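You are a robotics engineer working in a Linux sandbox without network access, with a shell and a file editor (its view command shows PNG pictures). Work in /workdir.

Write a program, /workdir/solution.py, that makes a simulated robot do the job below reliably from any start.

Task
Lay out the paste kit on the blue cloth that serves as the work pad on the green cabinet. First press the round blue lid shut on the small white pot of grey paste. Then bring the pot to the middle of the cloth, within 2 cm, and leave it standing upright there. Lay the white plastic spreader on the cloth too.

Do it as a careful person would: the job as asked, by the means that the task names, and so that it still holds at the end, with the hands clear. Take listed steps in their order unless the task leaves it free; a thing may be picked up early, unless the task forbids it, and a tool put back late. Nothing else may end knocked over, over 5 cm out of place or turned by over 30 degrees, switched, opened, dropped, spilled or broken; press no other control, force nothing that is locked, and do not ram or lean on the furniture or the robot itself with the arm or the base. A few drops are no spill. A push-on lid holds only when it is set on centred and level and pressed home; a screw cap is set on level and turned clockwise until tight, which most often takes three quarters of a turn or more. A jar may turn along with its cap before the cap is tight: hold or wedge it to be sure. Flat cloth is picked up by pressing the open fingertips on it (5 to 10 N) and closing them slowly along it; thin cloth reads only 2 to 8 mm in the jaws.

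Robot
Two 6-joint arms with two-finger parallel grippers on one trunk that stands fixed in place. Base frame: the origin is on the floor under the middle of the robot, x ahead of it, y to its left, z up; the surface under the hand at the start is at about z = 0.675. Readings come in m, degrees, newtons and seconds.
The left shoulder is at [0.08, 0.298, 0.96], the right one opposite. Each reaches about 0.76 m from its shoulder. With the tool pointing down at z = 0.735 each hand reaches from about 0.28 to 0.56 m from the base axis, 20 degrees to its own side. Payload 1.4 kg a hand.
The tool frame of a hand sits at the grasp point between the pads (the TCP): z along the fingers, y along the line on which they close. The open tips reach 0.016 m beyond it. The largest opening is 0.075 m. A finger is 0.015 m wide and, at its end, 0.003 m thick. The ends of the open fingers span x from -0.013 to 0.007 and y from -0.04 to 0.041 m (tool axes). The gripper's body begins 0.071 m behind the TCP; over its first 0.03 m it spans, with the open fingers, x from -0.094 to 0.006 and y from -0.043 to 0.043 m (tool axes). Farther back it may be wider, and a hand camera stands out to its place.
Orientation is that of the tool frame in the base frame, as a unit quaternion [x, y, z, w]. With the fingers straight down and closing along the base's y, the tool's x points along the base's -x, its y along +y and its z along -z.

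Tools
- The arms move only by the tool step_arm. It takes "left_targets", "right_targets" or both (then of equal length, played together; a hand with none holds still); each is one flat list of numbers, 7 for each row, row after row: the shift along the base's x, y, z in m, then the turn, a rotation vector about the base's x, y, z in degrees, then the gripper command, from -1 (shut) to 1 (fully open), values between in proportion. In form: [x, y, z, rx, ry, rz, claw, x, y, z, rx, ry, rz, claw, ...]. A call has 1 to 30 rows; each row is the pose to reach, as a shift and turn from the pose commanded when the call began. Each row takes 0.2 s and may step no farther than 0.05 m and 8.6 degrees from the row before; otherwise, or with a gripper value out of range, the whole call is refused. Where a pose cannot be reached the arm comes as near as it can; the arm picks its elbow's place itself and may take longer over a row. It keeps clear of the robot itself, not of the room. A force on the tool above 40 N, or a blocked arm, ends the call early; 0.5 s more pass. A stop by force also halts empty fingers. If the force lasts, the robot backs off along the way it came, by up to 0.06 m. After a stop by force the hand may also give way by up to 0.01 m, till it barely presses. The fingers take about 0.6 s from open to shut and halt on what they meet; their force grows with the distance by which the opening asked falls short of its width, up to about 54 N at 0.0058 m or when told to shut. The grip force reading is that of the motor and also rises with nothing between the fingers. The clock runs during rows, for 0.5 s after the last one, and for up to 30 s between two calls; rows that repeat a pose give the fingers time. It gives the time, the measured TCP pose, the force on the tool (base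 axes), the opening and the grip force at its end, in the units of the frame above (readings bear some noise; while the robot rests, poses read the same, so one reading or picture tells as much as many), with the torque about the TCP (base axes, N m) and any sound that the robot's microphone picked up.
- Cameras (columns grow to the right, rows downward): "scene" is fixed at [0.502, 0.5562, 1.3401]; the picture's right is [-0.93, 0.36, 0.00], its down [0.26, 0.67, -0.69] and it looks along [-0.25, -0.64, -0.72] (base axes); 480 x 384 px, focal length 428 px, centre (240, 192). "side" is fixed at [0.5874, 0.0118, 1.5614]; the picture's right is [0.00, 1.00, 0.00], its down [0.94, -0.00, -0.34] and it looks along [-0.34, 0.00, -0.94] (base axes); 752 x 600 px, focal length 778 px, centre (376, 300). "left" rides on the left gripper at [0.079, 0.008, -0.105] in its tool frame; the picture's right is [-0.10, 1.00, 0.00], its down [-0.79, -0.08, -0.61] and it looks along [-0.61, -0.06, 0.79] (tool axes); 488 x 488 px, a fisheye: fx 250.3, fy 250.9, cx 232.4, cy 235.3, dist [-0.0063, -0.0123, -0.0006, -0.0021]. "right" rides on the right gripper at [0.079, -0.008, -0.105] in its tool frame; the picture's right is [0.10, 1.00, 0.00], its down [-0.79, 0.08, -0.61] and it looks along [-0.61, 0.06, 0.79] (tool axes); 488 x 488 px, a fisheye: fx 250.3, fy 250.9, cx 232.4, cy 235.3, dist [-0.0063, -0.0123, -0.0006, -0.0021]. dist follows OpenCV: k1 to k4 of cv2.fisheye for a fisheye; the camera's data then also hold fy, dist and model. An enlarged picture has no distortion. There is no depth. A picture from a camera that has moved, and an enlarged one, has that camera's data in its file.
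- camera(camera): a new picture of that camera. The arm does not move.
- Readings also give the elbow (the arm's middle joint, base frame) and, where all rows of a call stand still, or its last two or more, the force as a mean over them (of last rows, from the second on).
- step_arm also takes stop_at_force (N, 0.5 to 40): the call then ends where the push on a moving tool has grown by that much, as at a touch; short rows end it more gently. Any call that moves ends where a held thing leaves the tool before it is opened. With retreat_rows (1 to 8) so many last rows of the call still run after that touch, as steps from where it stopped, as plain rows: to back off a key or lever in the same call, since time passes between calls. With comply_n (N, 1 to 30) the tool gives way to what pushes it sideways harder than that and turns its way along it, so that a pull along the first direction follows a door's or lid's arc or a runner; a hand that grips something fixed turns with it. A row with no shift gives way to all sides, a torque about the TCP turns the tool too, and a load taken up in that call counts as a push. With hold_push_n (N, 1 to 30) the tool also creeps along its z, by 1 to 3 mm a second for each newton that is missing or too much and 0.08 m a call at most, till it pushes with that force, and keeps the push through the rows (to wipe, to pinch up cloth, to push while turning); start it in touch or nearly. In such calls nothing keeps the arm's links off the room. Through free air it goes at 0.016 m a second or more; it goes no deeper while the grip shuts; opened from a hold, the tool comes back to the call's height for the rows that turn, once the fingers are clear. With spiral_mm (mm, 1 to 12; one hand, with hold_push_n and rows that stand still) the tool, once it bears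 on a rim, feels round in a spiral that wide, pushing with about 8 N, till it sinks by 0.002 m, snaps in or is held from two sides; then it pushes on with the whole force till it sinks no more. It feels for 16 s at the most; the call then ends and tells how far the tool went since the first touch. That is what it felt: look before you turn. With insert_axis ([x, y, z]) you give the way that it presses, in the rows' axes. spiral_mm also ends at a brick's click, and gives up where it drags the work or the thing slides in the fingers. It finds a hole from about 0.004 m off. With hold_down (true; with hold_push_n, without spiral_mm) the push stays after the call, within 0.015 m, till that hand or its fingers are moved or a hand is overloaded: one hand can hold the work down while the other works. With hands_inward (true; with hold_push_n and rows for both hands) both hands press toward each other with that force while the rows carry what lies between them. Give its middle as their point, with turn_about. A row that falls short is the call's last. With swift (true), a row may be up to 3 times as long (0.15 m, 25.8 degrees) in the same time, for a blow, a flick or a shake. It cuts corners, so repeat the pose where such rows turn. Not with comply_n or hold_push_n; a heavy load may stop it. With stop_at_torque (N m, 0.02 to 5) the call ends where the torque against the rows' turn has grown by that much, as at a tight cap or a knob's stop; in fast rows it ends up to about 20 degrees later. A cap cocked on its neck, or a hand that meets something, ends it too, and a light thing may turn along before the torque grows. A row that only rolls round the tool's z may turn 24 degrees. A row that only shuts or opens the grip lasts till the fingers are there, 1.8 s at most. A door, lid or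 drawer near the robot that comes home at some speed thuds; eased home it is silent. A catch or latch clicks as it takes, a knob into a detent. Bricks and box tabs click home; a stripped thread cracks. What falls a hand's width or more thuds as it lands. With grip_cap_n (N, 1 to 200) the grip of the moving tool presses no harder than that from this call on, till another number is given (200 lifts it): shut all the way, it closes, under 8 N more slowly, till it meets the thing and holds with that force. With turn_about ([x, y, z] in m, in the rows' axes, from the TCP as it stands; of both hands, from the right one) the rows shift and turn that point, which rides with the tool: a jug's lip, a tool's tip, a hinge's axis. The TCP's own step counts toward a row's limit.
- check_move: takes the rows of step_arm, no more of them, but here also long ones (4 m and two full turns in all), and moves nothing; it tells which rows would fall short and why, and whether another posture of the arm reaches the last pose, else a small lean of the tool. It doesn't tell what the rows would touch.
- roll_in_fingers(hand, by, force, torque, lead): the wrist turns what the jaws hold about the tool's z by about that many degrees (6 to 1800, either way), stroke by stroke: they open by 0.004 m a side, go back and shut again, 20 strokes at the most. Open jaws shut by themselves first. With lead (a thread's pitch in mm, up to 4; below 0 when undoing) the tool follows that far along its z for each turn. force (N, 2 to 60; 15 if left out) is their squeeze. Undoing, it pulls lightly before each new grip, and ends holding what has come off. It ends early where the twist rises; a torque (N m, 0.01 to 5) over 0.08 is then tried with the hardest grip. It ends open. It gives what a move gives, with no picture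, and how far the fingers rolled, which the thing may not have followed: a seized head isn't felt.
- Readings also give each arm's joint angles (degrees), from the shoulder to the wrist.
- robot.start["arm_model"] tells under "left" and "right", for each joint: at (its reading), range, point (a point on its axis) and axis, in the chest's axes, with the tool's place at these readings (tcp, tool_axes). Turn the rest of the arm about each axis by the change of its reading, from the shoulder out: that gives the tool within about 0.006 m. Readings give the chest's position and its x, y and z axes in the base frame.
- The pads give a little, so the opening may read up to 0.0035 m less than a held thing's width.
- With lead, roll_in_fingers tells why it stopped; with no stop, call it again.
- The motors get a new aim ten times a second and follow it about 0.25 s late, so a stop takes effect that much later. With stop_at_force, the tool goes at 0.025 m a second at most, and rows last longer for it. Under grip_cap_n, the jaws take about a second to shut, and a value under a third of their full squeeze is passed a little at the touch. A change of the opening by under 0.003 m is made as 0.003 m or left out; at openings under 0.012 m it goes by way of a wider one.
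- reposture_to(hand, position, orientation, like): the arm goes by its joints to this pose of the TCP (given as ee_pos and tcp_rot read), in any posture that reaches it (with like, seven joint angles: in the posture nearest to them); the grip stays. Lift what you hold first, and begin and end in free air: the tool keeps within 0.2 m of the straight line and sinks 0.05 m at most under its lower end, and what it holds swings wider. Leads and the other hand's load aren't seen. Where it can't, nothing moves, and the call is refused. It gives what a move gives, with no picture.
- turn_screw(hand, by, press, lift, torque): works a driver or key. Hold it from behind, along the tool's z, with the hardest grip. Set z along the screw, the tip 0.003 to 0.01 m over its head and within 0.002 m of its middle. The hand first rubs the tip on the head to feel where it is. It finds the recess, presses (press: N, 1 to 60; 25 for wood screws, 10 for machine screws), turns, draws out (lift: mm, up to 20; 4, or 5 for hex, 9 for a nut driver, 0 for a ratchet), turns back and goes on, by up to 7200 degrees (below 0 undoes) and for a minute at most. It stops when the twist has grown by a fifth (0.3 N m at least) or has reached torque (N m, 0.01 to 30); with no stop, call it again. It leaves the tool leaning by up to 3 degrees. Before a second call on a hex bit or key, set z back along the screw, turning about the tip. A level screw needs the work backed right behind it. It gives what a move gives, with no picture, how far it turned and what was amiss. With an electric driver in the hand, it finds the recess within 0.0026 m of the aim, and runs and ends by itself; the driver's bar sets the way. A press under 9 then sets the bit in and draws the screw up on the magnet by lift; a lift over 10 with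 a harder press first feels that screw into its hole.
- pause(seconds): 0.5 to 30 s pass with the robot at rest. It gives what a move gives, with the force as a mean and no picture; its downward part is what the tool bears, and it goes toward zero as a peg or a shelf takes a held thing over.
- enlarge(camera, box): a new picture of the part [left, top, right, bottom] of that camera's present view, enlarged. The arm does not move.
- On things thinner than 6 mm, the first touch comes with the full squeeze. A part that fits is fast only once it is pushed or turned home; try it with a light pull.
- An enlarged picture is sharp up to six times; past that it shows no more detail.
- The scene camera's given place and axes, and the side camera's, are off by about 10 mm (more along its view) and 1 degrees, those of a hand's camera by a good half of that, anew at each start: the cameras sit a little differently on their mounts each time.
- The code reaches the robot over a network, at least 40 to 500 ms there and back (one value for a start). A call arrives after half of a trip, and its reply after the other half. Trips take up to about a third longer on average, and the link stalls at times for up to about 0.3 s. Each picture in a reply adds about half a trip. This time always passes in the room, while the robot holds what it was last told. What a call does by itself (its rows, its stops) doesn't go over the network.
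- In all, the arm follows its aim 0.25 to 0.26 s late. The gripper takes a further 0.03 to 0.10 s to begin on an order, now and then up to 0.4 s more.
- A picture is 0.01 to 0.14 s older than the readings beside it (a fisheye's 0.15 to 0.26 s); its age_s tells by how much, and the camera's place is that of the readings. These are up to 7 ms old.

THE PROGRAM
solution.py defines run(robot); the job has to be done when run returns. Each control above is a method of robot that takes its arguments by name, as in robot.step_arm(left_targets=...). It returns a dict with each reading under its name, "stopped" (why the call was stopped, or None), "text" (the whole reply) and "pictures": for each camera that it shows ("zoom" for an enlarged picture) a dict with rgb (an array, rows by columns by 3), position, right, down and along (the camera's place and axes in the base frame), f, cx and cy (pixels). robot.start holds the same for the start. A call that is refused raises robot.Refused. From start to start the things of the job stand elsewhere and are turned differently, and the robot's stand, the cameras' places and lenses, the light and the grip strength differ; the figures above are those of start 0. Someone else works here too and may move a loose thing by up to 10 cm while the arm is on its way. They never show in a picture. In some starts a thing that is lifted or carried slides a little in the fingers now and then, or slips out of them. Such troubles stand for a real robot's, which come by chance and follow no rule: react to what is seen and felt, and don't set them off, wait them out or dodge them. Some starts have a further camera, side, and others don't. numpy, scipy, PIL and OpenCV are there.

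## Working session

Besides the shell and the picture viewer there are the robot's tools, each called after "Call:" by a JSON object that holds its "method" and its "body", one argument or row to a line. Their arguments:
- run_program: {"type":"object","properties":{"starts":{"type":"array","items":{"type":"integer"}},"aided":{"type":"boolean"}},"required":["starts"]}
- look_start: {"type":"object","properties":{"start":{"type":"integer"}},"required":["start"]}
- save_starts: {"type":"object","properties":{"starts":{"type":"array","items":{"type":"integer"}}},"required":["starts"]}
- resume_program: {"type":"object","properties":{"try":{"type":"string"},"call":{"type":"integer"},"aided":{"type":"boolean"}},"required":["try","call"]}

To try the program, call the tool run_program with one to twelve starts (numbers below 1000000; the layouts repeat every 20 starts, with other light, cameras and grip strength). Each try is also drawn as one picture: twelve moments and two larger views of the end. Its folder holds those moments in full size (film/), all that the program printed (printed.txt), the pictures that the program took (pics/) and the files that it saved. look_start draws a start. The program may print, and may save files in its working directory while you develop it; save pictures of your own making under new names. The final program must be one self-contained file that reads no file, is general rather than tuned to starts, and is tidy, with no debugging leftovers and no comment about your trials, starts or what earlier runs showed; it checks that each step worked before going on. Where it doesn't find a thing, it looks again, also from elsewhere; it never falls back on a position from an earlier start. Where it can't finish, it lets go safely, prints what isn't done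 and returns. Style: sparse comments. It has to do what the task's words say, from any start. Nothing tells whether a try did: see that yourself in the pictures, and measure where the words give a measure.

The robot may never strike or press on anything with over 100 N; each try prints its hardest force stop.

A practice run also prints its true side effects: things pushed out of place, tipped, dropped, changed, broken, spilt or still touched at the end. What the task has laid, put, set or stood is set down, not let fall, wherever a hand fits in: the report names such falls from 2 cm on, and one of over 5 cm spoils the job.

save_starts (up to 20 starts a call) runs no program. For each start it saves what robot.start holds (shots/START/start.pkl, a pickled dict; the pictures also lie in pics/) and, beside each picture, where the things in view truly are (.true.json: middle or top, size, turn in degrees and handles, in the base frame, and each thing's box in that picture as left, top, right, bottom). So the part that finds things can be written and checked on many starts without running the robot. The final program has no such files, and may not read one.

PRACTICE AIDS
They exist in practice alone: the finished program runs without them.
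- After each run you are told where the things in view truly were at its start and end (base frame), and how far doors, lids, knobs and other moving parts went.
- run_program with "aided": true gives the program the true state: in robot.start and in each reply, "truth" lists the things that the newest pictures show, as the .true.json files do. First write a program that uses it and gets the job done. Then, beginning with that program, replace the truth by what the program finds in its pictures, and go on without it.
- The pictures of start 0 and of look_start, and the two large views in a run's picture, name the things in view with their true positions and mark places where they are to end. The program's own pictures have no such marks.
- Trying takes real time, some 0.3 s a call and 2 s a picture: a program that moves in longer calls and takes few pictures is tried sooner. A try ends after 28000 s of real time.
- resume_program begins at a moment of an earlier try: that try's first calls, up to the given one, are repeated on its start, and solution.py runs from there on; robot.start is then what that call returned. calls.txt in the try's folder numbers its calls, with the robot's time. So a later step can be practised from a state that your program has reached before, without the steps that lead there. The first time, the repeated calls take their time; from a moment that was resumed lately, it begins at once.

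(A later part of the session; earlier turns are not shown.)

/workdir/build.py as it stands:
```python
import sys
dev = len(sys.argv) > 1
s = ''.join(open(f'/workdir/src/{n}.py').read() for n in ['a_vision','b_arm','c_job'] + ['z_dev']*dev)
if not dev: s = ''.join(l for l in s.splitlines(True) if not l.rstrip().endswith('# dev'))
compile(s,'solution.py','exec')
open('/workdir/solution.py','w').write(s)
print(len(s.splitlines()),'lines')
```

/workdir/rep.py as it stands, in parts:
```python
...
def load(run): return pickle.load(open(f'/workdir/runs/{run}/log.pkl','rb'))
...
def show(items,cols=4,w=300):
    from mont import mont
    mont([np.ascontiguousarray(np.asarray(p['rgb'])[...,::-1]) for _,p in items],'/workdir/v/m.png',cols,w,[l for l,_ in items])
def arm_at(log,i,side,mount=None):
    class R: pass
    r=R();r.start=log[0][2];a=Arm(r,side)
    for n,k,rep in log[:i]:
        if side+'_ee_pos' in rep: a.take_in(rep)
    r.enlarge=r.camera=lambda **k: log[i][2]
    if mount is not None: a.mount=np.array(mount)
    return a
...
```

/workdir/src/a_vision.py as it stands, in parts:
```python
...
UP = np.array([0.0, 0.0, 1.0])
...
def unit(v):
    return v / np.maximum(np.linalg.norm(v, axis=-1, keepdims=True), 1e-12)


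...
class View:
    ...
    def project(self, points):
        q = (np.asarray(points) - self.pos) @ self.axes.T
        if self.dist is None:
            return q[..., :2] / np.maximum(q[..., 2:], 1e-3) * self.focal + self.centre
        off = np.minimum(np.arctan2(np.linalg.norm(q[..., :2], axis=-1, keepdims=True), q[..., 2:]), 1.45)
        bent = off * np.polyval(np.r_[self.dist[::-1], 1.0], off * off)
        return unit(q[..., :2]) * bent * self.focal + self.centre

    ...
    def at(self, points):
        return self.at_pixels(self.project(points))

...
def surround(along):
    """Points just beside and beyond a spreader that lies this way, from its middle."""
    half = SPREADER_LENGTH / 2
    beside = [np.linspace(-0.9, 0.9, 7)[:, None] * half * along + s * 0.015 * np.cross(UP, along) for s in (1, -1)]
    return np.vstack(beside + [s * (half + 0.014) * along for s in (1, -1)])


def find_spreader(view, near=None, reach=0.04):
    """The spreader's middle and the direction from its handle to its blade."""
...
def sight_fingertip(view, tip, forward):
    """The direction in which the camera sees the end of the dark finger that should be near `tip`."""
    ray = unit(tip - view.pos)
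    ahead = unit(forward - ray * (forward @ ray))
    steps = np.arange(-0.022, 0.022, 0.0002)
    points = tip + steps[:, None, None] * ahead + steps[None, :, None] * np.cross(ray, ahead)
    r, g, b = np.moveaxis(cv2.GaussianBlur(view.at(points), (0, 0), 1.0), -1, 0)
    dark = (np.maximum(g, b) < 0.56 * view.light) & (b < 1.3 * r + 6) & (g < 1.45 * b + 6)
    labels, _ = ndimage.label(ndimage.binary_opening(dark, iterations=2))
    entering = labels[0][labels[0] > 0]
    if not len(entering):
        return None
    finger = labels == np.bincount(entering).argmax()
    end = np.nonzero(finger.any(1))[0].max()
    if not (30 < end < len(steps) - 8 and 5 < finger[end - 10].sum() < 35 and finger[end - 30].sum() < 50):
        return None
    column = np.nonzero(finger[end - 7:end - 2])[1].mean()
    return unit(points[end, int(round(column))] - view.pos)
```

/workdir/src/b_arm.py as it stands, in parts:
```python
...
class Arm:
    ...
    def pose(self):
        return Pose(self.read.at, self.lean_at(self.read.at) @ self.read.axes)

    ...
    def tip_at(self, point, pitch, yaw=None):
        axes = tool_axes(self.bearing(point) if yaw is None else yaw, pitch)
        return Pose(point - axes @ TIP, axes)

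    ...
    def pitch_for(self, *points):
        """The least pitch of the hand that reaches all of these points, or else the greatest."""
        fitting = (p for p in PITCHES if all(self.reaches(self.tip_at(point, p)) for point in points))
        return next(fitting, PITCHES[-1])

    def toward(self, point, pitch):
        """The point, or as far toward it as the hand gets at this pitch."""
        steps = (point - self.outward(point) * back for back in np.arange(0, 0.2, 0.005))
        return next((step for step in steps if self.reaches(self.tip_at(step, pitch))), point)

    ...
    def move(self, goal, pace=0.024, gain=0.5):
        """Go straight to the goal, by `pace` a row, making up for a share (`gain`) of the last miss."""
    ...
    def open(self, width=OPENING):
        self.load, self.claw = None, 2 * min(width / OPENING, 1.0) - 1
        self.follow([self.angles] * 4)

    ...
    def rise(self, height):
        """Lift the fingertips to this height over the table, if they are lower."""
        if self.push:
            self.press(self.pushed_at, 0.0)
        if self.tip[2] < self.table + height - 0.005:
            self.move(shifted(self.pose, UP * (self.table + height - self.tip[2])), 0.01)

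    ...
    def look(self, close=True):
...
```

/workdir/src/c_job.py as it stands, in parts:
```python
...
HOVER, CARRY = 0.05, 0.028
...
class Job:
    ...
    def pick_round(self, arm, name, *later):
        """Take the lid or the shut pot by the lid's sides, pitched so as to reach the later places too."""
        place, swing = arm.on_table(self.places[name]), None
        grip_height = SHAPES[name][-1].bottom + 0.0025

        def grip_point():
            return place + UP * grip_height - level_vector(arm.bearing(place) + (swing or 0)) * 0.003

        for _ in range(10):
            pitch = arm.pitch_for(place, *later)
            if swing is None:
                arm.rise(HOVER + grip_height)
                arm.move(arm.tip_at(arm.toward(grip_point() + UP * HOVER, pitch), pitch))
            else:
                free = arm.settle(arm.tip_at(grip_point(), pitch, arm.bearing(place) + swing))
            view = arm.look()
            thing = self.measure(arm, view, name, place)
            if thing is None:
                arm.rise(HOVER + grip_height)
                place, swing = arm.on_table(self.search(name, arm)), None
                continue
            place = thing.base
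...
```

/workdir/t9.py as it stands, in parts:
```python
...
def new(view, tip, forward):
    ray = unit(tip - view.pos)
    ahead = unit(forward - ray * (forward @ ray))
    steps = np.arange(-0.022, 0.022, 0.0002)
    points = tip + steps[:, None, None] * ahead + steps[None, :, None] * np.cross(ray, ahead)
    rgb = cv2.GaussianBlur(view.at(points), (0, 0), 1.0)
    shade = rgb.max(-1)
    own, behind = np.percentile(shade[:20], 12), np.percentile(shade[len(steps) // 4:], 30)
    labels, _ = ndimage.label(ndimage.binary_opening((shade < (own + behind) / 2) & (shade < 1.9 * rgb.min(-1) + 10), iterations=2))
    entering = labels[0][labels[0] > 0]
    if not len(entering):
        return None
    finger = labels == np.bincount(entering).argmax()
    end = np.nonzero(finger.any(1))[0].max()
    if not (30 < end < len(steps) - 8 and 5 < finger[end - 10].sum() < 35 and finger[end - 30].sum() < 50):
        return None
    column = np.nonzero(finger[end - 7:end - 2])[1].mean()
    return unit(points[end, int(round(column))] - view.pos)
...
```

```bash
cd /workdir && cat > t10.py <<'E'
from rep import *
items=[]
for run in ('011_start11','011_start15','011_start16','011_start8','011_start9','012_start28','012_start29','010_start5'):
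    log=load(run)
    i=[i for i,(n,k,r) in enumerate(log) if n=='enlarge'][0]
    a=arm_at(log,i,'left');a.sight_fingertips=lambda v:None;view=a.look()
    axes=a.pose.axes;gap = axes[:, 1] * (a.width + 0.003)
    for s in (1,-1):
        tip=a.tip+s*gap/2;forward=axes[:,2]
        ray = unit(tip - view.pos);ahead = unit(forward - ray * (forward @ ray))
        steps = np.arange(-0.022, 0.022, 0.0002)
        points = tip + steps[:, None, None] * ahead + steps[None, :, None] * np.cross(ray, ahead)
        rgb = cv2.GaussianBlur(view.at(points), (0, 0), 1.0);shade=rgb.max(-1)
        own, behind = np.percentile(shade[:20], 12), np.percentile(shade[len(steps) // 4:], 30)
        m=((shade < (own + behind) / 2) & (shade < 1.9 * rgb.min(-1) + 10)).astype(np.uint8)
        im=(rgb*1.5).clip(0,255).astype(np.uint8);im[(m-cv2.erode(m,np.ones((3,3))))>0]=(255,0,0)
        items.append((f'{run[9:]} {own:.0f} {behind:.0f}',{'rgb':im}))
show(items,8,220)
E
python3 t10.py
```

```text
(no output)
```

View /workdir/v/m.png

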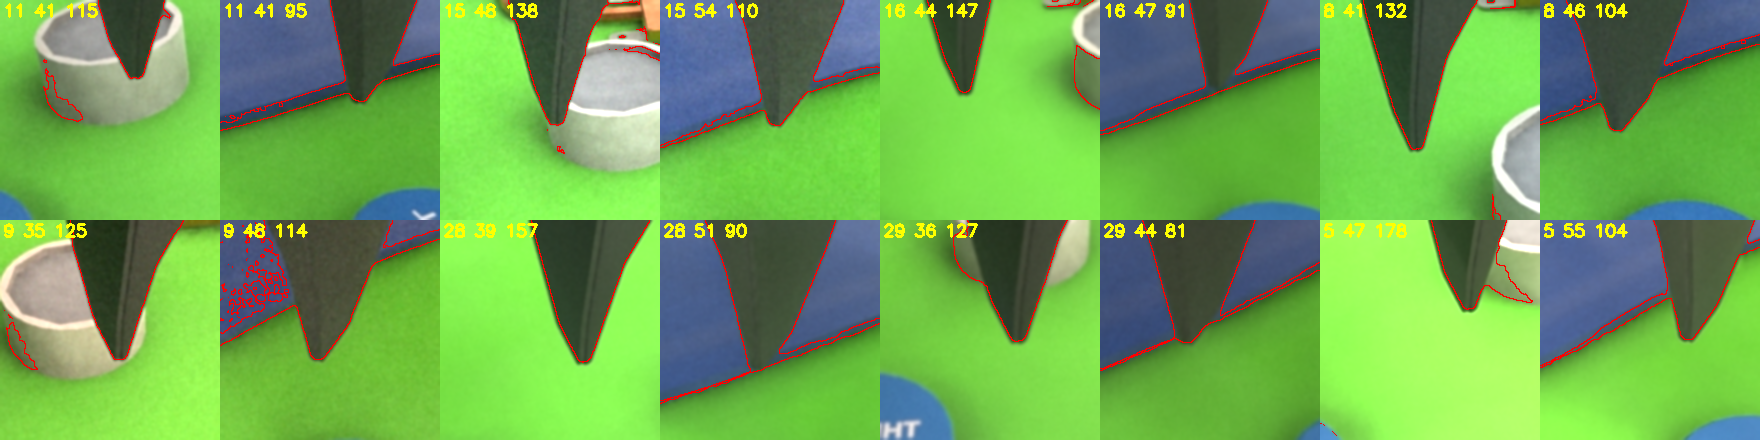

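```bash
cd /workdir && python3 - <<'E'
s=open('t9.py').read()
s=s.replace("""ndimage.binary_opening((shade < (own + behind) / 2) & (shade < 1.9 * rgb.min(-1) + 10), iterations=2))""","""ndimage.binary_opening((shade < min((own + behind) / 2, 1.9 * own)) & (shade < 1.9 * rgb.min(-1) + 10) & (rgb[...,2]-rgb[...,0] < 0.16*behind), iterations=2))""")
s=s.replace("""    steps = np.arange(-0.022""","""    steps = np.arange(-0.022""")
open('t9.py','w').write(s)
E
python3 t9.py 010 011 012 | sed 's/  */ /g'
```

```text
13 l 7.5 -2.9 -3.7 r0.1 | -- | 7.5 -2.7 -4.3 r0.0 old 7.8 -2.9 -3.9 r0.7 
13 r -2.0 3.6 7.6 r0.7 | -2.0 3.6 7.6 r0.7 | -2.0 3.6 7.6 r0.7 | -2.0 3.6 7.6 r0.7 old -2.0 3.4 7.5 r0.6 
2 l -5.5 0.2 1.3 r1.3 | -5.6 0.5 2.2 r0.6 old -5.3 -0.1 1.4 r1.9 
3 l -0.3 -8.2 -6.6 r0.6 | -0.3 -8.2 -6.6 r0.6 | -0.3 -8.2 -6.6 r0.6 old -0.3 -8.1 -5.9 r0.6 
4 l 4.3 -2.8 -1.9 r0.9 | 4.3 -2.7 -1.7 r0.3 old 4.6 -2.8 -1.7 r1.5 
4 r 13.8 -7.2 -3.4 r1.4 | 13.8 -7.2 -3.4 r1.4 | 13.8 -7.2 -3.4 r1.4 | 13.8 -7.2 -3.4 r1.4 old 13.2 -7.4 -2.3 r1.6 
5 l 0.4 -8.4 2.4 r0.3 | 0.2 -8.3 2.3 r0.2 old 0.2 -8.5 3.5 r0.1 
6 l 2.9 -0.9 -4.2 r1.6 | 2.6 -1.5 -1.3 r0.1 | -- | 2.3 -1.3 -1.4 r0.4 old -0.2 -1.9 -1.2 r4.2 
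6 r -6.1 -2.6 -1.7 r0.2 | -6.1 -2.5 -1.7 r0.2 old -6.1 -2.8 -1.5 r0.2 
10 l -0.8 5.8 1.9 r0.1 | -0.7 5.6 2.8 r0.8 | -0.7 5.5 2.3 r1.4 | -0.5 5.5 2.7 r0.9 old -1.2 5.4 2.7 r0.7 
10 r -5.2 1.9 10.2 r0.3 | -5.3 1.9 10.3 r0.3 old -5.3 1.8 10.4 r0.2 
11 l 1.4 -6.0 5.7 r0.2 | 1.5 -5.9 5.3 r0.7 | 1.7 -6.0 4.9 r0.8 | 1.7 -5.9 5.6 r0.5 old 1.4 -5.9 6.0 r0.1 
11 r -5.5 -1.6 10.2 r0.1 | -5.3 -1.7 9.8 r0.3 | -5.3 -1.8 9.7 r0.1 old -5.5 -1.9 10.1 r0.1 
12 l 8.7 -3.8 -2.2 r0.2 | -- | 8.2 -3.8 -1.9 r0.0 old 8.7 -3.9 -2.1 r0.4 
14 l -4.4 0.4 7.1 r0.2 | -4.0 0.5 6.8 r0.4 | -- old -4.4 0.4 7.3 r0.1 
15 l 0.2 -1.0 -5.5 r1.1 | 0.3 -1.1 -4.8 r0.7 | 0.3 -1.1 -5.2 r0.7 old -0.1 -1.3 -4.7 r1.7 
16 l 8.0 2.3 -4.0 r1.5 | 7.5 3.0 -2.3 r0.0 | 7.3 2.8 -1.9 r0.1 old 7.7 2.4 -3.0 r1.6 
17 l 3.0 3.5 -3.4 r0.7 | 3.2 3.4 -2.9 r0.8 | 3.0 3.5 -3.7 r0.7 old 3.1 3.4 -3.1 r0.3 
17 r 0.7 0.3 3.9 r0.2 | 0.9 0.4 3.7 r0.2 | 0.5 0.4 4.2 r0.2 old 0.7 0.3 4.1 r0.1 
18 l 1.6 -3.7 7.1 r0.6 | 1.4 -3.7 7.8 r0.3 old 1.8 -3.8 7.1 r0.8 
3 l -0.3 -8.2 -6.6 r0.6 | -0.3 -8.2 -6.6 r0.6 old -0.5 -8.2 -5.6 r0.7 
4 l 4.3 -2.8 -1.9 r0.9 | -- old 4.6 -2.8 -1.7 r1.5 
4 r 13.8 -7.2 -3.4 r1.4 | 13.6 -7.1 -3.0 r1.3 old 13.2 -7.4 -2.3 r1.6 
8 l -4.7 4.9 -5.1 r0.3 | -4.3 5.0 -5.1 r0.1 | -3.3 4.9 -6.2 r1.3 old -4.5 4.8 -4.6 r0.3 
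9 l -4.6 -0.1 -4.3 r0.2 | -4.6 -0.1 -4.3 r0.2 | -3.9 -0.2 -4.3 r0.7 old -5.1 -0.2 -3.3 r0.3 
11 l 1.3 -6.0 5.2 r1.0 | 1.2 -6.1 6.2 r0.5 | 1.0 -5.6 6.5 r0.5 old 1.6 -6.0 5.6 r0.0 
11 r -5.3 -1.7 9.8 r0.3 | -5.5 -1.6 10.0 r0.3 | -5.5 -1.6 10.1 r0.3 old -5.5 -1.9 10.1 r0.1 
17 l 2.8 3.6 -3.6 r0.8 | 3.0 3.5 -3.4 r0.7 | 2.8 3.3 -2.2 r0.5 | 3.0 3.6 -3.5 r0.9 old 2.8 3.4 -2.7 r0.7 
17 r 0.7 0.3 3.9 r0.2 | 0.9 0.4 3.7 r0.2 | 0.7 0.3 3.9 r0.2 old 0.7 0.3 4.1 r0.1 
20 l -7.0 5.3 5.8 r0.7 | -7.2 5.2 5.9 r0.9 | -7.2 5.2 6.2 r0.9 old -7.0 5.2 5.9 r0.5 
20 r 3.1 -6.2 -6.8 r0.3 | 3.1 -6.2 -6.8 r0.3 old 3.1 -6.3 -6.7 r0.6 
22 l -5.5 1.9 3.4 r0.3 | -5.9 1.9 3.9 r0.3 | -5.7 2.1 3.7 r0.6 | -5.7 1.9 4.0 r0.8 old -5.6 1.7 3.9 r0.3 
22 r 0.8 -3.4 2.6 r0.7 | 0.8 -3.4 2.6 r0.7 old 0.5 -3.5 2.8 r0.6 
24 l -6.5 -0.8 1.8 r0.8 | -6.7 -0.9 1.7 r0.7 | -6.3 -0.8 1.6 r0.4 | -6.5 -0.8 1.8 r0.5 old -6.4 -1.0 1.8 r1.5 
24 r -4.6 -2.2 -1.6 r0.4 | -4.2 -2.2 -2.2 r0.5 old -4.4 -2.3 -1.7 r0.6 
26 l 2.3 -2.9 -9.8 r0.5 | 2.4 -3.0 -9.3 r1.1 | 2.6 -2.9 -9.6 r1.2 | 2.6 -2.9 -9.6 r1.2 old -- 
26 r -4.3 1.3 6.4 r0.8 | -4.1 1.2 6.3 r0.5 old -4.1 1.2 6.3 r0.9 
28 l -9.1 -3.2 -0.5 r0.0 | -9.3 -2.9 0.5 r0.6 | -- old -9.3 -3.2 0.0 r0.5 
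29 l -10.1 -1.2 9.1 r0.4 | -9.9 -1.2 8.6 r0.3 | -10.0 -1.2 9.0 r0.3 | -9.4 -1.3 8.7 r0.4 old -- 
29 r -6.6 1.6 -4.7 r0.4 | -6.9 1.5 -4.5 r0.5 old -7.1 1.4 -4.3 r0.4 
33 l 4.7 -1.7 -6.9 r0.2 | 4.5 -1.6 -6.8 r0.1 | 4.7 -1.6 -6.7 r0.4 | 4.5 -1.5 -6.9 r0.5 old 4.8 -1.8 -6.6 r0.6 
33 r 0.8 -5.4 -0.1 r0.4 | 0.7 -5.5 0.1 r0.2 old 0.5 -5.6 0.2 r0.1 
34 l -9.7 -1.4 5.7 r0.1 | -9.7 -1.5 6.2 r0.3 | -- old -9.7 -1.5 6.0 r0.4 
36 l -2.9 -1.1 2.4 r0.1 | -2.7 -0.9 2.3 r0.2 | -2.5 -1.1 1.9 r0.1 old -2.9 -1.2 2.5 r0.4 
39 l -3.7 -3.2 -1.4 r0.4 | -- old -3.7 -3.2 -1.2 r0.2 
```

```bash
cd /workdir && python3 - <<'E'
p='src/a_vision.py'; s=open(p).read()
old=s[s.index("    r, g, b = np.moveaxis(cv2.GaussianBlur"):s.index("    labels, _ = ndimage.label(ndimage.binary_opening(dark")]
new='''    rgb = cv2.GaussianBlur(view.at(points), (0, 0), 1.0)
    shade = rgb.max(-1)
    own, behind = np.percentile(shade[:20], 12), np.percentile(shade[len(steps) // 4:], 30)
    grey = (shade < 1.9 * rgb.min(-1) + 10) & (rgb[..., 2] - rgb[..., 0] < 0.16 * behind)
    dark = grey & (shade < min((own + behind) / 2, 1.9 * own))
'''
s=s.replace(old,new)
open(p,'w').write(s)
p='src/c_job.py'; s=open(p).read()
s=s.replace("""        for _ in range(10):
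            pitch = arm.pitch_for(place, *later)
            if swing is None:
                arm.rise(HOVER + grip_height)
                arm.move(arm.tip_at(arm.toward(grip_point() + UP * HOVER, pitch), pitch))
""","""        for count in range(10):
            pitch = arm.pitch_for(place, *later)
            if swing is None:
                height = HOVER if arm.mounts else HOVER + 0.012 * (count % 4)
                arm.rise(HOVER + grip_height)
                arm.move(arm.tip_at(arm.toward(grip_point() + UP * height, pitch), pitch))
""")
open(p,'w').write(s)
E
for s in 20 29; do grep -E "survey|anchor|search|pick " runs/012_start$s/notes.txt | cut -c1-150; done; for s in 11 22 33 34 39; do echo == $s; grep -E "survey|anchor|search|unwound|seated|hook l|press|spreader" runs/012_start$s/notes.txt | cut -c1-170; done
```

```text
[3 4.9] survey 1 lid [  16.6 -229.9    4. ] 0.0304 true [  11. -231.    3.]
[4 4.9] survey 2 lid [  22.  -239.3    4. ] 0.0455 true [  11. -231.    3.]
[7 9.0] survey 4 lid [  25.1 -234.6    4. ] 0.189 true [  11. -231.    3.]
[9 11.7] survey 5 lid [  21.6 -237.2    4. ] 0.221 true [  11. -231.    3.]
[11 15.0] survey 6 lid [  20.1 -236.4    4. ] 0.972 true [  11. -231.    3.]
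[14 18.9] search pot [0.532 0.217 0.675] [0.523 0.227 0.675]
[16 23.5] pick lid 15 None [ 20.6   2.9 -49.9] true [ 22.1   3.2 -52.3]
[18 24.9] pick lid 15 None [  1.8   1.5 -49.9] true [  2.9   0.3 -52.2]
[20 27.9] pick lid 15 0 [ 1.   0.4 -0.2] true [ 2.4 -0.5 -2.8]
[20 27.9] anchor lid [19.9  4.2  0. ] cloth off [11.1 -4.8  1. ]
[53 79.8] survey 2 shut pot [-5.7 -3.7  0. ] 0.0481 true [-12.   4.  -2.]
[54 79.8] survey 3 shut pot [-6.3  7.9  0. ] 0.0482 true [-12.   4.  -2.]
[56 83.8] survey 4 shut pot [-11.9   0.7   0. ] 0.178 true [-12.   4.  -2.]
[58 86.5] survey 5 shut pot [-11.4  -1.6   0. ] 0.217 true [-12.   4.  -2.]
[60 89.5] survey 6 shut pot [-12.8   2.9   0. ] 0.996 true [-12.   4.  -2.]
[60 89.5] anchor shut pot [-3.8 -6.9  0. ] cloth off [-0.1 -4.7  1.1]
[63 97.4] pick shut pot 15 None [  1.5   9.4 -43.3] true [  1.5   4.3 -60. ]
[66 101.4] pick shut pot 15 0 [ 0.057 -0.023 -0.073] true [  0.7  -4.7 -17. ]
[66 101.4] anchor shut pot [2.  8.9 0. ] cloth off [1.9 4.2 1.1]
[84 125.0] survey 2 shut pot [10.7 -5.3  0. ] 0.0466 true [ 4.  1. -2.]
[85 125.0] survey 3 shut pot [7.5 2.9 0. ] 0.0461 true [ 4.  1. -2.]
[87 128.9] survey 4 shut pot [ 6.7 -1.3  0. ] 0.0504 true [ 4.  1. -2.]
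[89 131.6] survey 5 shut pot [ 4.5 -3.   0. ] 0.216 true [ 4.  1. -2.]
[91 134.8] survey 6 shut pot [3.1 1.7 0. ] 0.978 true [ 4.  1. -2.]
[91 134.8] anchor shut pot [0.2 4.2 0. ] cloth off [3.4 6.4 1.3]
[93 138.7] search spreader [0.348 0.171 0.675] [0.35  0.161 0.675]
[116 180.4] search spreader [0.492 0.013 0.675] [0.488 0.018 0.68 ]
[120 186.3] survey 2 shut pot [11.6 -4.6  0. ] 0.047 true [ 4.  1. -2.]
[121 186.3] survey 3 shut pot [7.6 2.9 0. ] 0.0479 true [ 4.  1. -2.]
[123 190.3] survey 4 shut pot [ 6.1 -0.6  0. ] 0.0502 true [ 4.  1. -2.]
[125 193.0] survey 5 shut pot [ 4.8 -2.3  0. ] 0.217 true [ 4.  1. -2.]
[127 196.2] survey 6 shut pot [3.1 0.2 0. ] 1 true [ 4.  1. -2.]
[127 196.2] anchor shut pot [ 0.1  3.2 -0. ] cloth off [3.5 5.5 1.3]
[3 5.2] survey 1 lid [  15.7 -238.6    4. ] 0.0419 true [  11. -231.    3.]
[4 5.2] survey 2 lid [  20.3 -240.     4. ] 0.045 true [  11. -231.    3.]
[5 5.2] survey 3 lid [  27.7 -223.8    4. ] 0.208 true [  11. -231.    3.]
[7 9.4] survey 4 lid [  22.4 -236.9    4. ] 0.0531 true [  11. -231.    3.]
[9 12.3] survey 5 lid [  21.5 -236.8    4. ] 0.207 true [  11. -231.    3.]
[11 15.6] survey 6 lid [  22.8 -234.4    4. ] 0.238 true [  11. -231.    3.]
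[13 19.6] search pot [0.52  0.216 0.675] [0.528 0.214 0.675]
[15 23.4] pick lid 15 None [ 13.7   2.  -41.8] true [ 27.6  -1.6 -51.6]
[18 26.1] pick lid 15 None [  9.3  -2.  -58.2] true [ 11.7  -2.1 -62.1]
[20 29.4] pick lid 15 0 [-0.391 -0.888  0.311] true [ 2.6 -0.5 -4. ]
[20 29.4] anchor lid [23.  -2.3  0. ] cloth off [10.8 -4.3  1. ]
[48 76.6] survey 2 shut pot [-7.7 -7.7  0. ] 0.0443 true [-15.   1.  -2.]
[49 76.6] survey 3 shut pot [-17.7   6.2   0. ] 0.213 true [-15.   1.  -2.]
[51 80.8] survey 4 shut pot [-10.8  -3.4   0. ] 0.0499 true [-15.   1.  -2.]
[53 83.5] survey 5 shut pot [-15.4  -5.3   0. ] 0.203 true [-15.   1.  -2.]
[55 86.8] survey 6 shut pot [-15.6   0.4   0. ] 0.798 true [-15.   1.  -2.]
[55 86.8] anchor shut pot [ 3.6 -8.7  0. ] cloth off [-2.4 -6.7  2.5]
[58 94.8] pick shut pot 15 None [  6.7   0.7 -46.2] true [  5.1   5.8 -58.7]
[61 98.9] pick shut pot 15 0 [-0.2 -2.1  0.7] true [ -0.9   4.1 -13. ]
[61 98.9] anchor shut pot [ 5.2  1.1 -0. ] cloth off [ 2.8 -5.6  2.5]
[80 124.6] survey 2 shut pot [ 8.7 -5.8  0. ] 0.0418 true [ 1.  2. -2.]
[81 124.6] survey 3 shut pot [2.2 0.8 0. ] 0.187 true [ 1.  2. -2.]
[83 128.8] survey 4 shut pot [ 4.6 -2.9  0. ] 0.0506 true [ 1.  2. -2.]
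[85 131.6] survey 5 shut pot [ 1.6 -3.5  0. ] 0.204 true [ 1.  2. -2.]
[87 134.7] survey 6 shut pot [-0.044  0.707  0.   ] 0.824 true [ 1.  2. -2.]
[87 134.7] anchor shut pot [ 4.1 -8.7 -0. ] cloth off [ 3.8 -5.3  2.8]
[89 138.8] search spreader [0.401 0.267 0.675] [0.411 0.263 0.675]
[113 182.7] search spreader [0.479 0.017 0.677] [0.478 0.025 0.68 ]
[117 188.8] survey 2 shut pot [ 8.4 -6.7  0. ] 0.0432 true [ 1.  2. -2.]
[118 188.8] survey 3 shut pot [3.8 1.  0. ] 0.187 true [ 1.  2. -2.]
[120 192.9] survey 4 shut pot [ 4.8 -2.6  0. ] 0.05 true [ 1.  2. -2.]
[122 195.7] survey 5 shut pot [ 0.8 -4.2  0. ] 0.204 true [ 1.  2. -2.]
[124 199.0] survey 6 shut pot [0.  1.6 0. ] 0.802 true [ 1.  2. -2.]
[124 199.0] anchor shut pot [ 3.9 -8.4 -0. ] cloth off [ 3.9 -4.8  2.8]
== 11
[3 4.5] survey 1 lid [  14.6 -225.2    4. ] 0.218 true [  11. -231.    3.]
[4 4.5] search pot [0.567 0.165 0.675] [0.568 0.16  0.675]
[9 13.0] anchor lid [-4.7 -9.4  0. ] cloth off [ 2.9 -7.1  1. ]
[15 20.9] search pot [0.586 0.217 0.684] [0.579 0.221 0.675]
[23 35.6] hook level [ 2.2 -0.9 -1.4] | true lid-pot [ 4  1 20] tilt 0 0 pot [0.584, 0.22, 0.685]
[25 36.9] seated? [ 5.3  0.4 18.9] 1 [0.376 0.063] | true lid-pot [ 5  1 20] tilt 0 0 pot [0.584, 0.22, 0.685] False
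[36 55.0] hook level [ 0.9 -0.1 -5. ] | true lid-pot [ 0  0 16] tilt 0 0 pot [0.591, 0.219, 0.685]
[38 56.3] seated? [ 1.  -0.3 13.2] 0.938 [ 0.726 -0.135] | true lid-pot [-1  1 14] tilt 0 0 pot [0.591, 0.219, 0.685] False
[39 58.3] press 9 False [ 3.5 -0.2  7.4] | true lid-pot [-1  0 14] tilt 0 0 pot [0.591, 0.219, 0.685]
[40 59.6] press 12 True [ 2.5 -1.  10.1] | true lid-pot [ 0  0 13] tilt 0 0 pot [0.59, 0.219, 0.685]
[54 84.8] survey 1 shut pot [  1.1 -16.9   0. ] 0.212 true [ -4. -17.  -2.]
[54 84.8] anchor shut pot [ -6.4 -21.    0. ] cloth off [  1.3 -18.9   1. ]
[61 95.0] anchor shut pot [ 4.3 24.1  0. ] cloth off [5.6 5.2 1. ]
[78 119.2] survey 1 shut pot [ 1.1 -1.8  0. ] 0.217 true [-4. -2. -2.]
[78 119.2] anchor shut pot [0.4 1.9 0. ] cloth off [8.  4.1 1. ]
[79 119.2] search spreader [0.399 0.162 0.675] [0.395 0.166 0.675]
[81 123.0] spreader [-2.5 -9.9  9.2] 70.2 -110 [-11.2 -18.4 -71.3] [ -2.   -0.9 -87.8]
[83 128.3] spreader [ -0.7 -10.4   9.2] 69.2 -110 [  2.4  -1.2 -33.6] [-0.2 -0.4 -1.4]
[103 162.9] search spreader [ 0.534 -0.03   0.684] [ 0.526 -0.007  0.68 ]
[105 168.0] survey 1 shut pot [ 0.5 -1.7  0. ] 0.214 true [-4. -2. -2.]
[105 168.0] anchor shut pot [0.4 1.9 0. ] cloth off [7.4 4.2 1. ]
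== 22
[3 4.4] survey 1 lid [  17.8 -222.7    4. ] 0.24 true [  11. -231.    3.]
[4 4.4] search pot [0.454 0.241 0.675] [0.478 0.239 0.675]
[11 13.4] anchor lid [21.1  6.8 -0. ] cloth off [8.4 8.1 1. ]
[21 31.5] hook level [0.4 0.1 1.5] | true lid-pot [ 1  0 14] tilt 0 0 pot [0.487, 0.239, 0.685]
[23 32.7] seated? [ 1.8 -0.4 12.4] 0.833 [ 0.259 -0.262] | true lid-pot [ 1  0 14] tilt 0 0 pot [0.487, 0.239, 0.685] False
[24 34.6] press 9 True [-0.2 -0.4 14.3] | true lid-pot [ 0  0 13] tilt 0 0 pot [0.488, 0.239, 0.685]
[40 59.6] survey 1 shut pot [ -0.8 -10.7   0. ] 0.239 true [ -6. -10.  -2.]
[40 59.6] anchor shut pot [18.9 -2.6  0. ] cloth off [ 6.2 -1.3  1. ]
[45 67.6] anchor shut pot [-0.7 10.8  0. ] cloth off [5.5 9.5 1. ]
[63 92.1] survey 1 shut pot [ 1.3 -3.7  0. ] 0.24 true [-4. -2. -2.]
[63 92.1] anchor shut pot [21.   5.1  0. ] cloth off [8.3 6.4 1. ]
[64 92.1] search spreader [0.285 0.242 0.675] [0.312 0.257 0.675]
[66 95.4] spreader [-0.2  1.  -3.2] -127 -127 [ 32.9  22.8 -78.6] [ 0.5 -0.4 67.1]
[69 99.6] search spreader [0.358 0.209 0.672] [0.356 0.206 0.675]
[71 104.1] spreader [ 1.2 -0.1 -3.2] 51.3 -130 [ -7.9 -14.7 -71. ] [-0.1 -0.2 67.5]
[73 108.3] spreader [ 1.5  2.3 -3.2] 50.3 -130 [  0.7   1.8 -35.5] [ 0.163 -0.405 -0.814]
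[93 142.3] search spreader [0.506 0.015 0.672] [0.5   0.019 0.68 ]
[96 147.8] survey 1 shut pot [ 1.7 -3.7  0. ] 0.24 true [-4. -2. -2.]
[96 147.8] anchor shut pot [21.   5.1  0. ] cloth off [8.7 6.4 1. ]
== 33
[3 5.9] survey 1 lid [   6.8 -233.9    4. ] 0.17 true [  11. -231.    3.]
[4 5.9] search pot [0.634 0.229 0.675] [0.624 0.207 0.675]
[10 18.2] anchor lid [ -8.6 -15.2  -0. ] cloth off [-1.8 -3.7  1. ]
[18 32.5] search pot [0.637 0.233 0.675] [0.624 0.207 0.675]
[31 57.6] hook level [ 2.9 -1.1 -0.5] | true lid-pot [ 0  0 15] tilt 2 0 pot [0.636, 0.204, 0.685]
[33 59.1] seated? [ 1.9 -0.4 13.6] 1 [-0.799  0.159] | true lid-pot [ 0  0 14] tilt 1 0 pot [0.636, 0.204, 0.685] False
[34 61.9] press 9 True [ 2.2 -0.6 10.5] | true lid-pot [ 0  0 14] tilt 1 0 pot [0.636, 0.204, 0.685]
[45 81.5]   unwound [-3.8  3.6 -1.3]
[54 98.8] survey 1 shut pot [ 20.2 -11.9   0. ] 0.169 true [ 19. -10.  -2.]
[54 98.8] anchor shut pot [ -2.6 -13.4   0. ] cloth off [ 4.1 -1.8  1. ]
[59 108.9] anchor shut pot [-2.6 10.7  0. ] cloth off [1.5 8.9 1. ]
[75 136.6] survey 1 shut pot [4.1 0.  0. ] 0.169 true [ 3.  1. -2.]
[75 136.6] anchor shut pot [-3.4 -2.   0. ] cloth off [3.7 9.5 1. ]
[76 136.6] search spreader [0.479 0.211 0.675] [0.469 0.191 0.675]
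[78 141.7] spreader [ 0.445 -0.752 -0.253] 101 -80 [ -6.  -33.4 -70.2] [ -3.2  -3.1 -67.8]
[80 146.7] spreader [-0.2 -1.6 -0.3] 99.8 -80 [ -1.8  -1.7 -35.4] [ 0.079  0.164 -0.899]
[102 188.6] search spreader [0.519 0.001 0.675] [0.513 0.005 0.68 ]
[105 195.6] survey 1 shut pot [3.9 0.1 0. ] 0.17 true [ 3.  1. -2.]
[105 195.6] anchor shut pot [-3.4 -2.   0. ] cloth off [3.4 9.6 1. ]
== 34
[3 5.1] survey 1 lid [   7.6 -225.2    4. ] 0.198 true [  11. -231.    3.]
[4 5.1] search pot [0.418 0.217 0.675] [0.427 0.219 0.675]
[8 13.9] anchor lid [6.4 6.6 0. ] cloth off [-3.   4.3  1. ]
[19 37.3] hook level [ 0.4 -1.5 -1.3] | true lid-pot [ 1  0 14] tilt 1 0 pot [0.436, 0.217, 0.685]
[21 38.8] seated? [ 1.4 -0.4 13.1] 0.875 [0.405 0.105] | true lid-pot [ 1  0 14] tilt 0 0 pot [0.436, 0.217, 0.685] False
[22 41.6] press 9 True [-0.1 -0.3 13.4] | true lid-pot [ 0  0 13] tilt 0 0 pot [0.437, 0.217, 0.685]
[37 70.5] survey 1 shut pot [-2.9 -6.2  0. ] 0.195 true [ 2. -8. -2.]
[37 70.5] anchor shut pot [2.8 0.5 0. ] cloth off [-6.5 -1.7  1. ]
[39 70.5] search spreader [0.314 0.132 0.675] [0.307 0.128 0.675]
[41 76.2] spreader [-4.8 -9.7  0.1] 68.6 -115 [-12.8 -25.8 -68.6] [ -0.3  -0.5 -78.3]
[44 81.7] search spreader [ 0.518 -0.236  0.675] [0.367 0.17  0.675]
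[49 94.2] search spreader [0.36  0.167 0.675] [0.367 0.17  0.675]
[51 98.0] spreader [-1.6 -0.5  0.1] 76.9 -107 [  2.9  -9.2 -68.6] [ -0.4  -0.  -79.4]
[53 103.5] spreader [-6.4  0.3  0.1] 75.9 -107 [ -6.1   0.3 -34.5] [ 0.  -0.3 -1.2]
[68 134.1]   unwound [ 0.8 -0.1  3.9]
[77 147.8] search spreader [ 0.481 -0.029  0.675] [ 0.48  -0.023  0.68 ]
[80 154.8] survey 1 shut pot [-2.8 -6.3  0. ] 0.194 true [ 2. -8. -2.]
[80 154.8] anchor shut pot [2.8 0.5 0. ] cloth off [-6.5 -1.8  1. ]
== 39
[3 4.9] survey 1 lid [  13.5 -234.3    4. ] 1 true [  11. -231.    3.]
[4 4.9] search pot [0.388 0.193 0.675] [0.367 0.199 0.675]
[8 13.6] anchor lid [-15.5   8.4  -0. ] cloth off [ 5.1 -1.4  1. ]
[22 37.8] hook level [11.6 -3.8  1.8] | true lid-pot [ 0  0 13] tilt 0 0 pot [0.389, 0.191, 0.685]
[24 39.1] seated? [ 1.2 -0.4 12.3] 0.958 [ 0.608 -0.141] | true lid-pot [ 0  0 13] tilt 0 0 pot [0.389, 0.191, 0.685] True
[25 41.4] press 9 False [-0.4  0.9 14.8] | true lid-pot [ 0  1 13] tilt 0 0 pot [0.389, 0.19, 0.685]
[26 42.7] press 12 False [-3.6  0.6 17.8] | true lid-pot [ 0  1 13] tilt 0 0 pot [0.39, 0.19, 0.685]
[27 44.1] press 15 False [-6.8  0.7 23.1] | true lid-pot [ 0  0 13] tilt 0 0 pot [0.39, 0.19, 0.685]
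[28 45.4] press 18 False [-3.3  2.1 23.8] | true lid-pot [ 0  0 13] tilt 0 0 pot [0.39, 0.19, 0.685]
[29 46.8] press 21 False [-3.8  0.3 25.2] | true lid-pot [ 0  0 13] tilt 0 0 pot [0.39, 0.19, 0.685]
[30 48.1] press 24 False [-2.6 -0.5 29.1] | true lid-pot [ 0  0 13] tilt 0 0 pot [0.39, 0.19, 0.685]
[31 49.5] press 27 False [-1.7 -1.  29.2] | true lid-pot [ 0  0 13] tilt 0 0 pot [0.391, 0.19, 0.685]
[32 50.8] press 30 False [-0.3  0.6 30.4] | true lid-pot [ 0  0 13] tilt 0 0 pot [0.391, 0.19, 0.685]
[49 83.2] survey 1 shut pot [-1.5  5.7  0. ] 1 true [-2.  6. -2.]
[49 83.2] anchor shut pot [-16.   13.7  -0. ] cloth off [4.5 3.9 1. ]
[50 83.2] search spreader [0.344 0.134 0.675] [0.329 0.141 0.675]
[52 87.4] spreader [ 2.6  4.  -8.4] 5.93 -173 [-23.8   9.6 -70.4] [-0.8 -4.3 36.3]
[54 90.5] spreader [ 3.1  6.9 -8.4] 5.55 -173 [ -0.2   2.7 -35.5] [-0.37   0.14  -0.056]
[72 122.0] search spreader [ 0.502 -0.041  0.667] [ 0.492 -0.038  0.68 ]
[75 128.3] survey 1 shut pot [-1.5  5.7  0. ] 1 true [-2.  6. -2.]
[75 128.3] anchor shut pot [-16.   13.7   0. ] cloth off [4.5 3.9 1. ]
```

```bash
cd /workdir && python3 build.py dev && sed -n '/^\[1[0-9] /p;/^\[2[0-9] /p;/^\[4[0-9] /p' runs/012_start33/notes.txt | cut -c1-150 | head -50; cat > t6.py <<'E'
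from rep import *
items=[]
log=load('012_start34')
for i in (43,44):
    a=arm_at(log,i,'left',[-0.0097,-0.0015,0.006])
    v=a.look(close=log[i][0]=='enlarge');st=find_spreader(v)
    im=v.rgb.copy()
    if st is not None:
        print(st)
        for p in st.middle+surround(st.along): cv2.circle(im,tuple(int(x) for x in v.project(p)),1,(255,0,0),-1)
    items.append((str(i),{'rgb':im.astype(np.uint8)}))
log=load('012_start33')
i=[i for i,(n,k,r) in enumerate(log) if n=='enlarge' and i>11][0]
items.append((str(i),log[i][2]['pictures']['zoom']))
show(items,3,600)
E
python3 t6.py
```

```text
1112 lines
[10 18.2]   measure lid [ 2.5 -0.8 -0.2] [-0.275  0.202] [1. 1.] from near [-0.788 -0.871 -0.416]
[10 18.2] pick lid 33 0 [2.  0.3 0.4] true [ 2.4 -0.  -1.8]
[10 18.2] anchor lid [ -8.6 -15.2  -0. ] cloth off [-1.8 -3.7  1. ]
[11 21.5]   grip 0.0478
[15 27.8]   grasp [-0.9 -0.1 -1. ] [ 0.555 -0.283  0.157] [0.815 0.815]
[15 27.8]   measure pot [10.3 22.  -0.3] [0. 0.] [0.] from near [0. 0. 0.]
[18 32.5] search pot [0.637 0.233 0.675] [0.624 0.207 0.675]
[21 38.1]   grasp [-1.3  0.2 -0.2] [ 0.345 -0.478  0.111] [0.815 0.815]
[21 38.1]   measure pot [1.7 1.  0. ] [-0.014 -0.002] [1. 0.] from near [11.7 25.2 -0.3]
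[21 38.1] hover [-21.3 -22.8  -7.9] | true lid-pot [12 25 41] tilt 16 0 pot [0.624, 0.207, 0.685]
[23 40.4]   grasp [ 0.636 -0.21  -0.027] [-0.406  0.246 -0.124] [0.837 0.837]
[23 40.4]   measure pot [ 1.3 -1.6  0.9] [-0.013 -0.017] [1.] from near [ 0.4  2.6 -0.9]
[23 40.4] hover [-9.9 -1.4 -1.4] | true lid-pot [ 0  3 34] tilt 16 0 pot [0.624, 0.207, 0.685]
[24 42.7]   settle 1 [ 0.412  0.338 -0.292] [ 0.029 -0.314  0.147] lead [-0.017  0.007 -0.197 -0.583  0.157  0.063]
[25 42.7]   grasp [-0.062  0.026 -0.005] [0.057 0.02  0.016] [0.826 0.826]
[25 42.7]   measure pot [ 1.3 -1.5  0.5] [-0.017 -0.026] [1. 1.] from near [-0.028 -0.141  0.426]
[25 42.7] hover [-0.403  0.118 -0.202] | true lid-pot [-9  2 33] tilt 17 0 pot [0.624, 0.207, 0.685]
[26 45.9]   settle 1 [0.9 0.4 2.1] [-0.3   -0.228 -0.02 ] lead [-0.064 -0.041 -0.241 -0.368 -0.025  0.011]
[27 47.1]   settle 2 [1.  0.2 2.1] [ 0.114 -0.263  0.172] lead [ 0.014  0.082 -0.283 -0.311  0.126 -0.031]
[28 48.5]   settle 3 [0.8 0.  1.9] [-0.032 -0.099 -0.023] lead [-0.003  0.198 -0.29  -0.3   -0.004 -0.041]
[29 49.8]   settle 4 [ 0.4 -0.8  1.2] [-0.033 -0.099 -0.023] lead [ 0.012  0.306 -0.25  -0.397  0.021 -0.03 ]
[29 49.8] hook down | true lid-pot [-9  1 25] tilt 16 0 pot [0.624, 0.207, 0.685]
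[40 74.5]   settle 1 [-2.7  1.6 -4.2] [ 0.391  0.735 -0.018] lead [-0.2   -0.065 -0.099 -0.371 -0.084 -0.044]
[41 75.8]   settle 2 [-1.9  1.8 -4.3] [0.283 0.541 0.108] lead [-0.197 -0.264 -0.033 -0.645 -0.005 -0.081]
[42 77.2]   settle 3 [-1.1 -0.1 -2.5] [ 0.103 -0.049 -0.01 ] lead [-0.173 -0.43  -0.093 -0.717  0.033 -0.14 ]
[43 78.6]   settle 4 [-0.3  1.  -2. ] [-0.116  0.186  0.155] lead [-0.227 -0.477 -0.297 -0.481 -0.04  -0.149]
[44 80.1]   settle 5 [ 1.3 -1.7  4.9] [-0.058 -0.376 -0.25 ] lead [-0.173 -0.496 -0.492 -0.299  0.032 -0.227]
[45 81.5]   unwound [-3.8  3.6 -1.3]
[46 83.6]   lower 2.65 [-0.1  1.   4.3]
[47 85.1]   lower -1.35 [ 1.5 -0.6  3.3]
[48 86.7]   lower -5.35 [ 2.6 -1.7  2.5]
[49 88.2]   eased [ 2.2 -1.2  3.7]
Stick(middle=array([ 0.543, -0.242,  0.675]), along=array([-0.978, -0.207, -0.   ]), on_cloth=np.False_)
```

View /workdir/v/m.png

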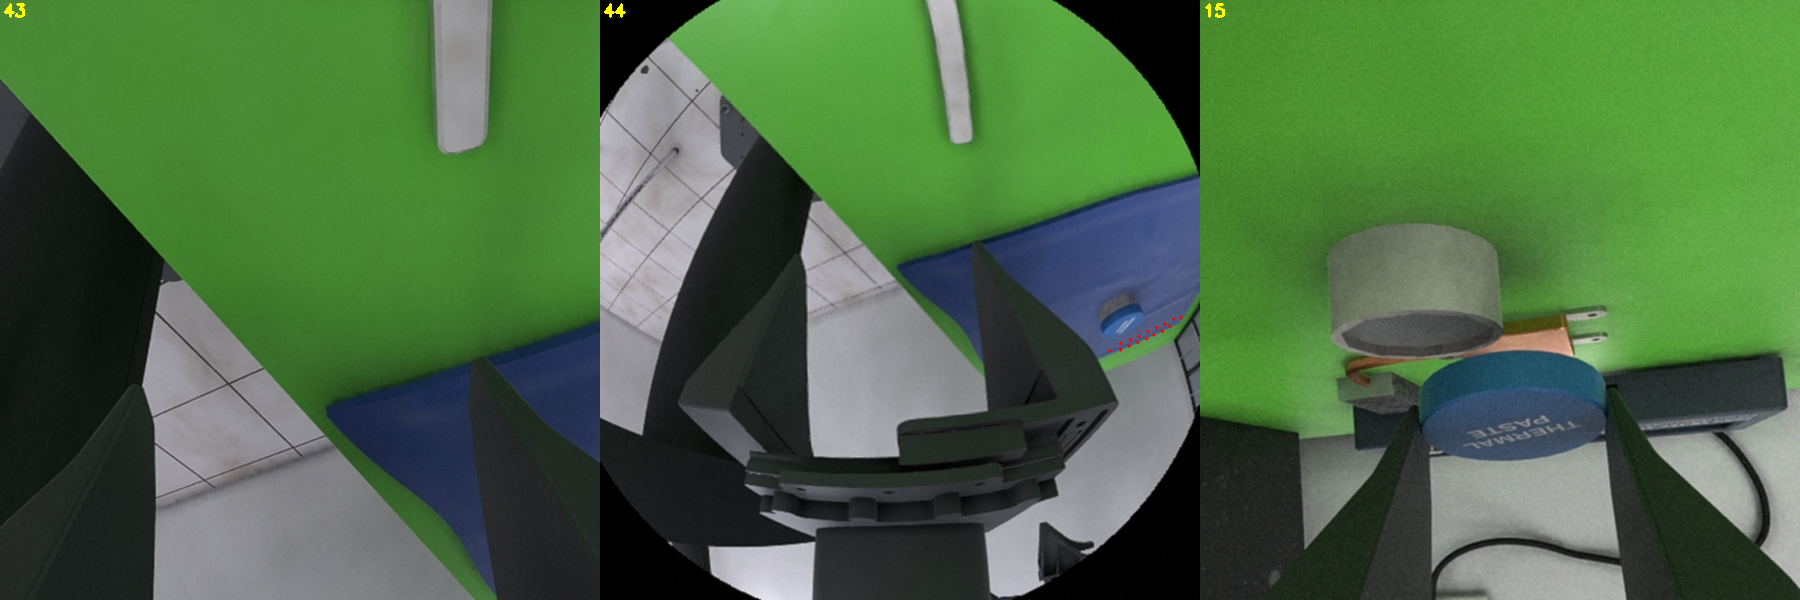

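```bash
cd /workdir && cat > t11.py <<'E'
import glob,re,numpy as np
num=lambda s:np.array([float(x) for x in re.findall(r'-?\d+\.?\d*(?:e-?\d+)?',s)])
R=[]
for d in sorted(glob.glob('runs/01[012]_*')):
    L=open(d+'/notes.txt').read().splitlines()
    g=lambda k:[l for l in L if k in l][0]
    br=lambda l:re.findall(r'\[([^\]]*)\]',l)[1:]
    lean=num(br(g('measure lid'))[1]);sw=br(g('hook swept'));lv=br(g('hook level'));pot=num(lv[2])
    o=pot[:2]-[0.08,0.298];r=np.linalg.norm(o);o/=r
    aim=8 if d[5:8]=='012' else 13
    e1=num(sw[1])[2]-22.75-num(sw[0])[2];e2=num(lv[1])[2]-14-num(lv[0])[2]
    R.append((lean@o,r,e1,e2,num(lv[1])[2],num(lv[0])[2]+14-aim,d[5:]))
for r in sorted(R): print('lean %5.1f r %.2f e_tilt %4.1f e_level %4.1f  z %2.0f above aim %4.1f %s'%r)
E
python3 t11.py
```

```text
lean  -4.8 r 0.62 e_tilt  2.1 e_level  5.3  z 15 above aim  1.7 012_start26
lean  -4.4 r 0.51 e_tilt  1.9 e_level  7.4  z 20 above aim  4.6 012_start11
lean  -4.4 r 0.56 e_tilt  0.8 e_level  5.2  z 18 above aim -0.2 010_start6
lean  -4.4 r 0.51 e_tilt  1.5 e_level  6.8  z 21 above aim  1.2 011_start11
lean  -3.4 r 0.48 e_tilt  1.1 e_level  5.3  z 15 above aim  1.7 012_start17
lean  -3.3 r 0.47 e_tilt  1.1 e_level  5.8  z 21 above aim  2.2 011_start17
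lean  -1.3 r 0.42 e_tilt  1.2 e_level  4.8  z 19 above aim  1.2 011_start8
lean  -0.8 r 0.51 e_tilt  1.2 e_level  3.6  z 17 above aim  0.4 011_start15
lean  -0.7 r 0.42 e_tilt  1.4 e_level  5.5  z 15 above aim  1.5 012_start28
lean  -0.5 r 0.46 e_tilt  1.1 e_level  3.0  z 17 above aim  1.0 011_start9
lean  -0.3 r 0.52 e_tilt  0.6 e_level  1.7  z 15 above aim  0.3 011_start10
lean  -0.1 r 0.45 e_tilt  0.6 e_level  1.1  z 15 above aim  0.9 010_start5
lean  -0.1 r 0.46 e_tilt  0.9 e_level  2.9  z 15 above aim  4.1 012_start29
lean   0.1 r 0.47 e_tilt  1.5 e_level  3.2  z 15 above aim  3.8 012_start36
lean   0.5 r 0.46 e_tilt  1.4 e_level  2.4  z 15 above aim -0.4 011_start16
lean   0.7 r 0.57 e_tilt  1.1 e_level  0.8  z 15 above aim  1.2 010_start4
lean   0.8 r 0.46 e_tilt  1.0 e_level  2.3  z 15 above aim  4.7 012_start20
lean   0.8 r 0.57 e_tilt  0.8 e_level  0.6  z 15 above aim  1.4 011_start4
lean   0.9 r 0.37 e_tilt  0.4 e_level  1.4  z 15 above aim  0.6 011_start14
lean   0.9 r 0.56 e_tilt  1.1 e_level  1.5  z 15 above aim  5.5 012_start33
lean   0.9 r 0.58 e_tilt  0.5 e_level  0.7  z 15 above aim  6.3 012_start24
lean   1.0 r 0.51 e_tilt  0.2 e_level  0.0  z 15 above aim  2.0 011_start12
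lean   1.1 r 0.56 e_tilt  0.4 e_level  0.2  z 15 above aim  1.8 010_start13
lean   1.2 r 0.37 e_tilt  0.8 e_level  1.3  z 14 above aim  4.7 012_start34
lean   1.7 r 0.47 e_tilt  1.6 e_level  1.0  z 15 above aim  1.0 010_start3
lean   1.8 r 0.47 e_tilt  1.2 e_level  0.9  z 15 above aim  1.1 011_start3
lean   2.3 r 0.41 e_tilt  1.1 e_level -1.5  z 14 above aim  7.5 012_start22
lean   2.4 r 0.41 e_tilt  0.9 e_level -1.9  z 14 above aim  2.9 010_start2
lean   2.8 r 0.47 e_tilt  0.5 e_level -1.9  z 14 above aim  2.9 011_start18
lean   4.7 r 0.33 e_tilt  1.2 e_level -2.8  z 13 above aim  7.8 012_start39
```

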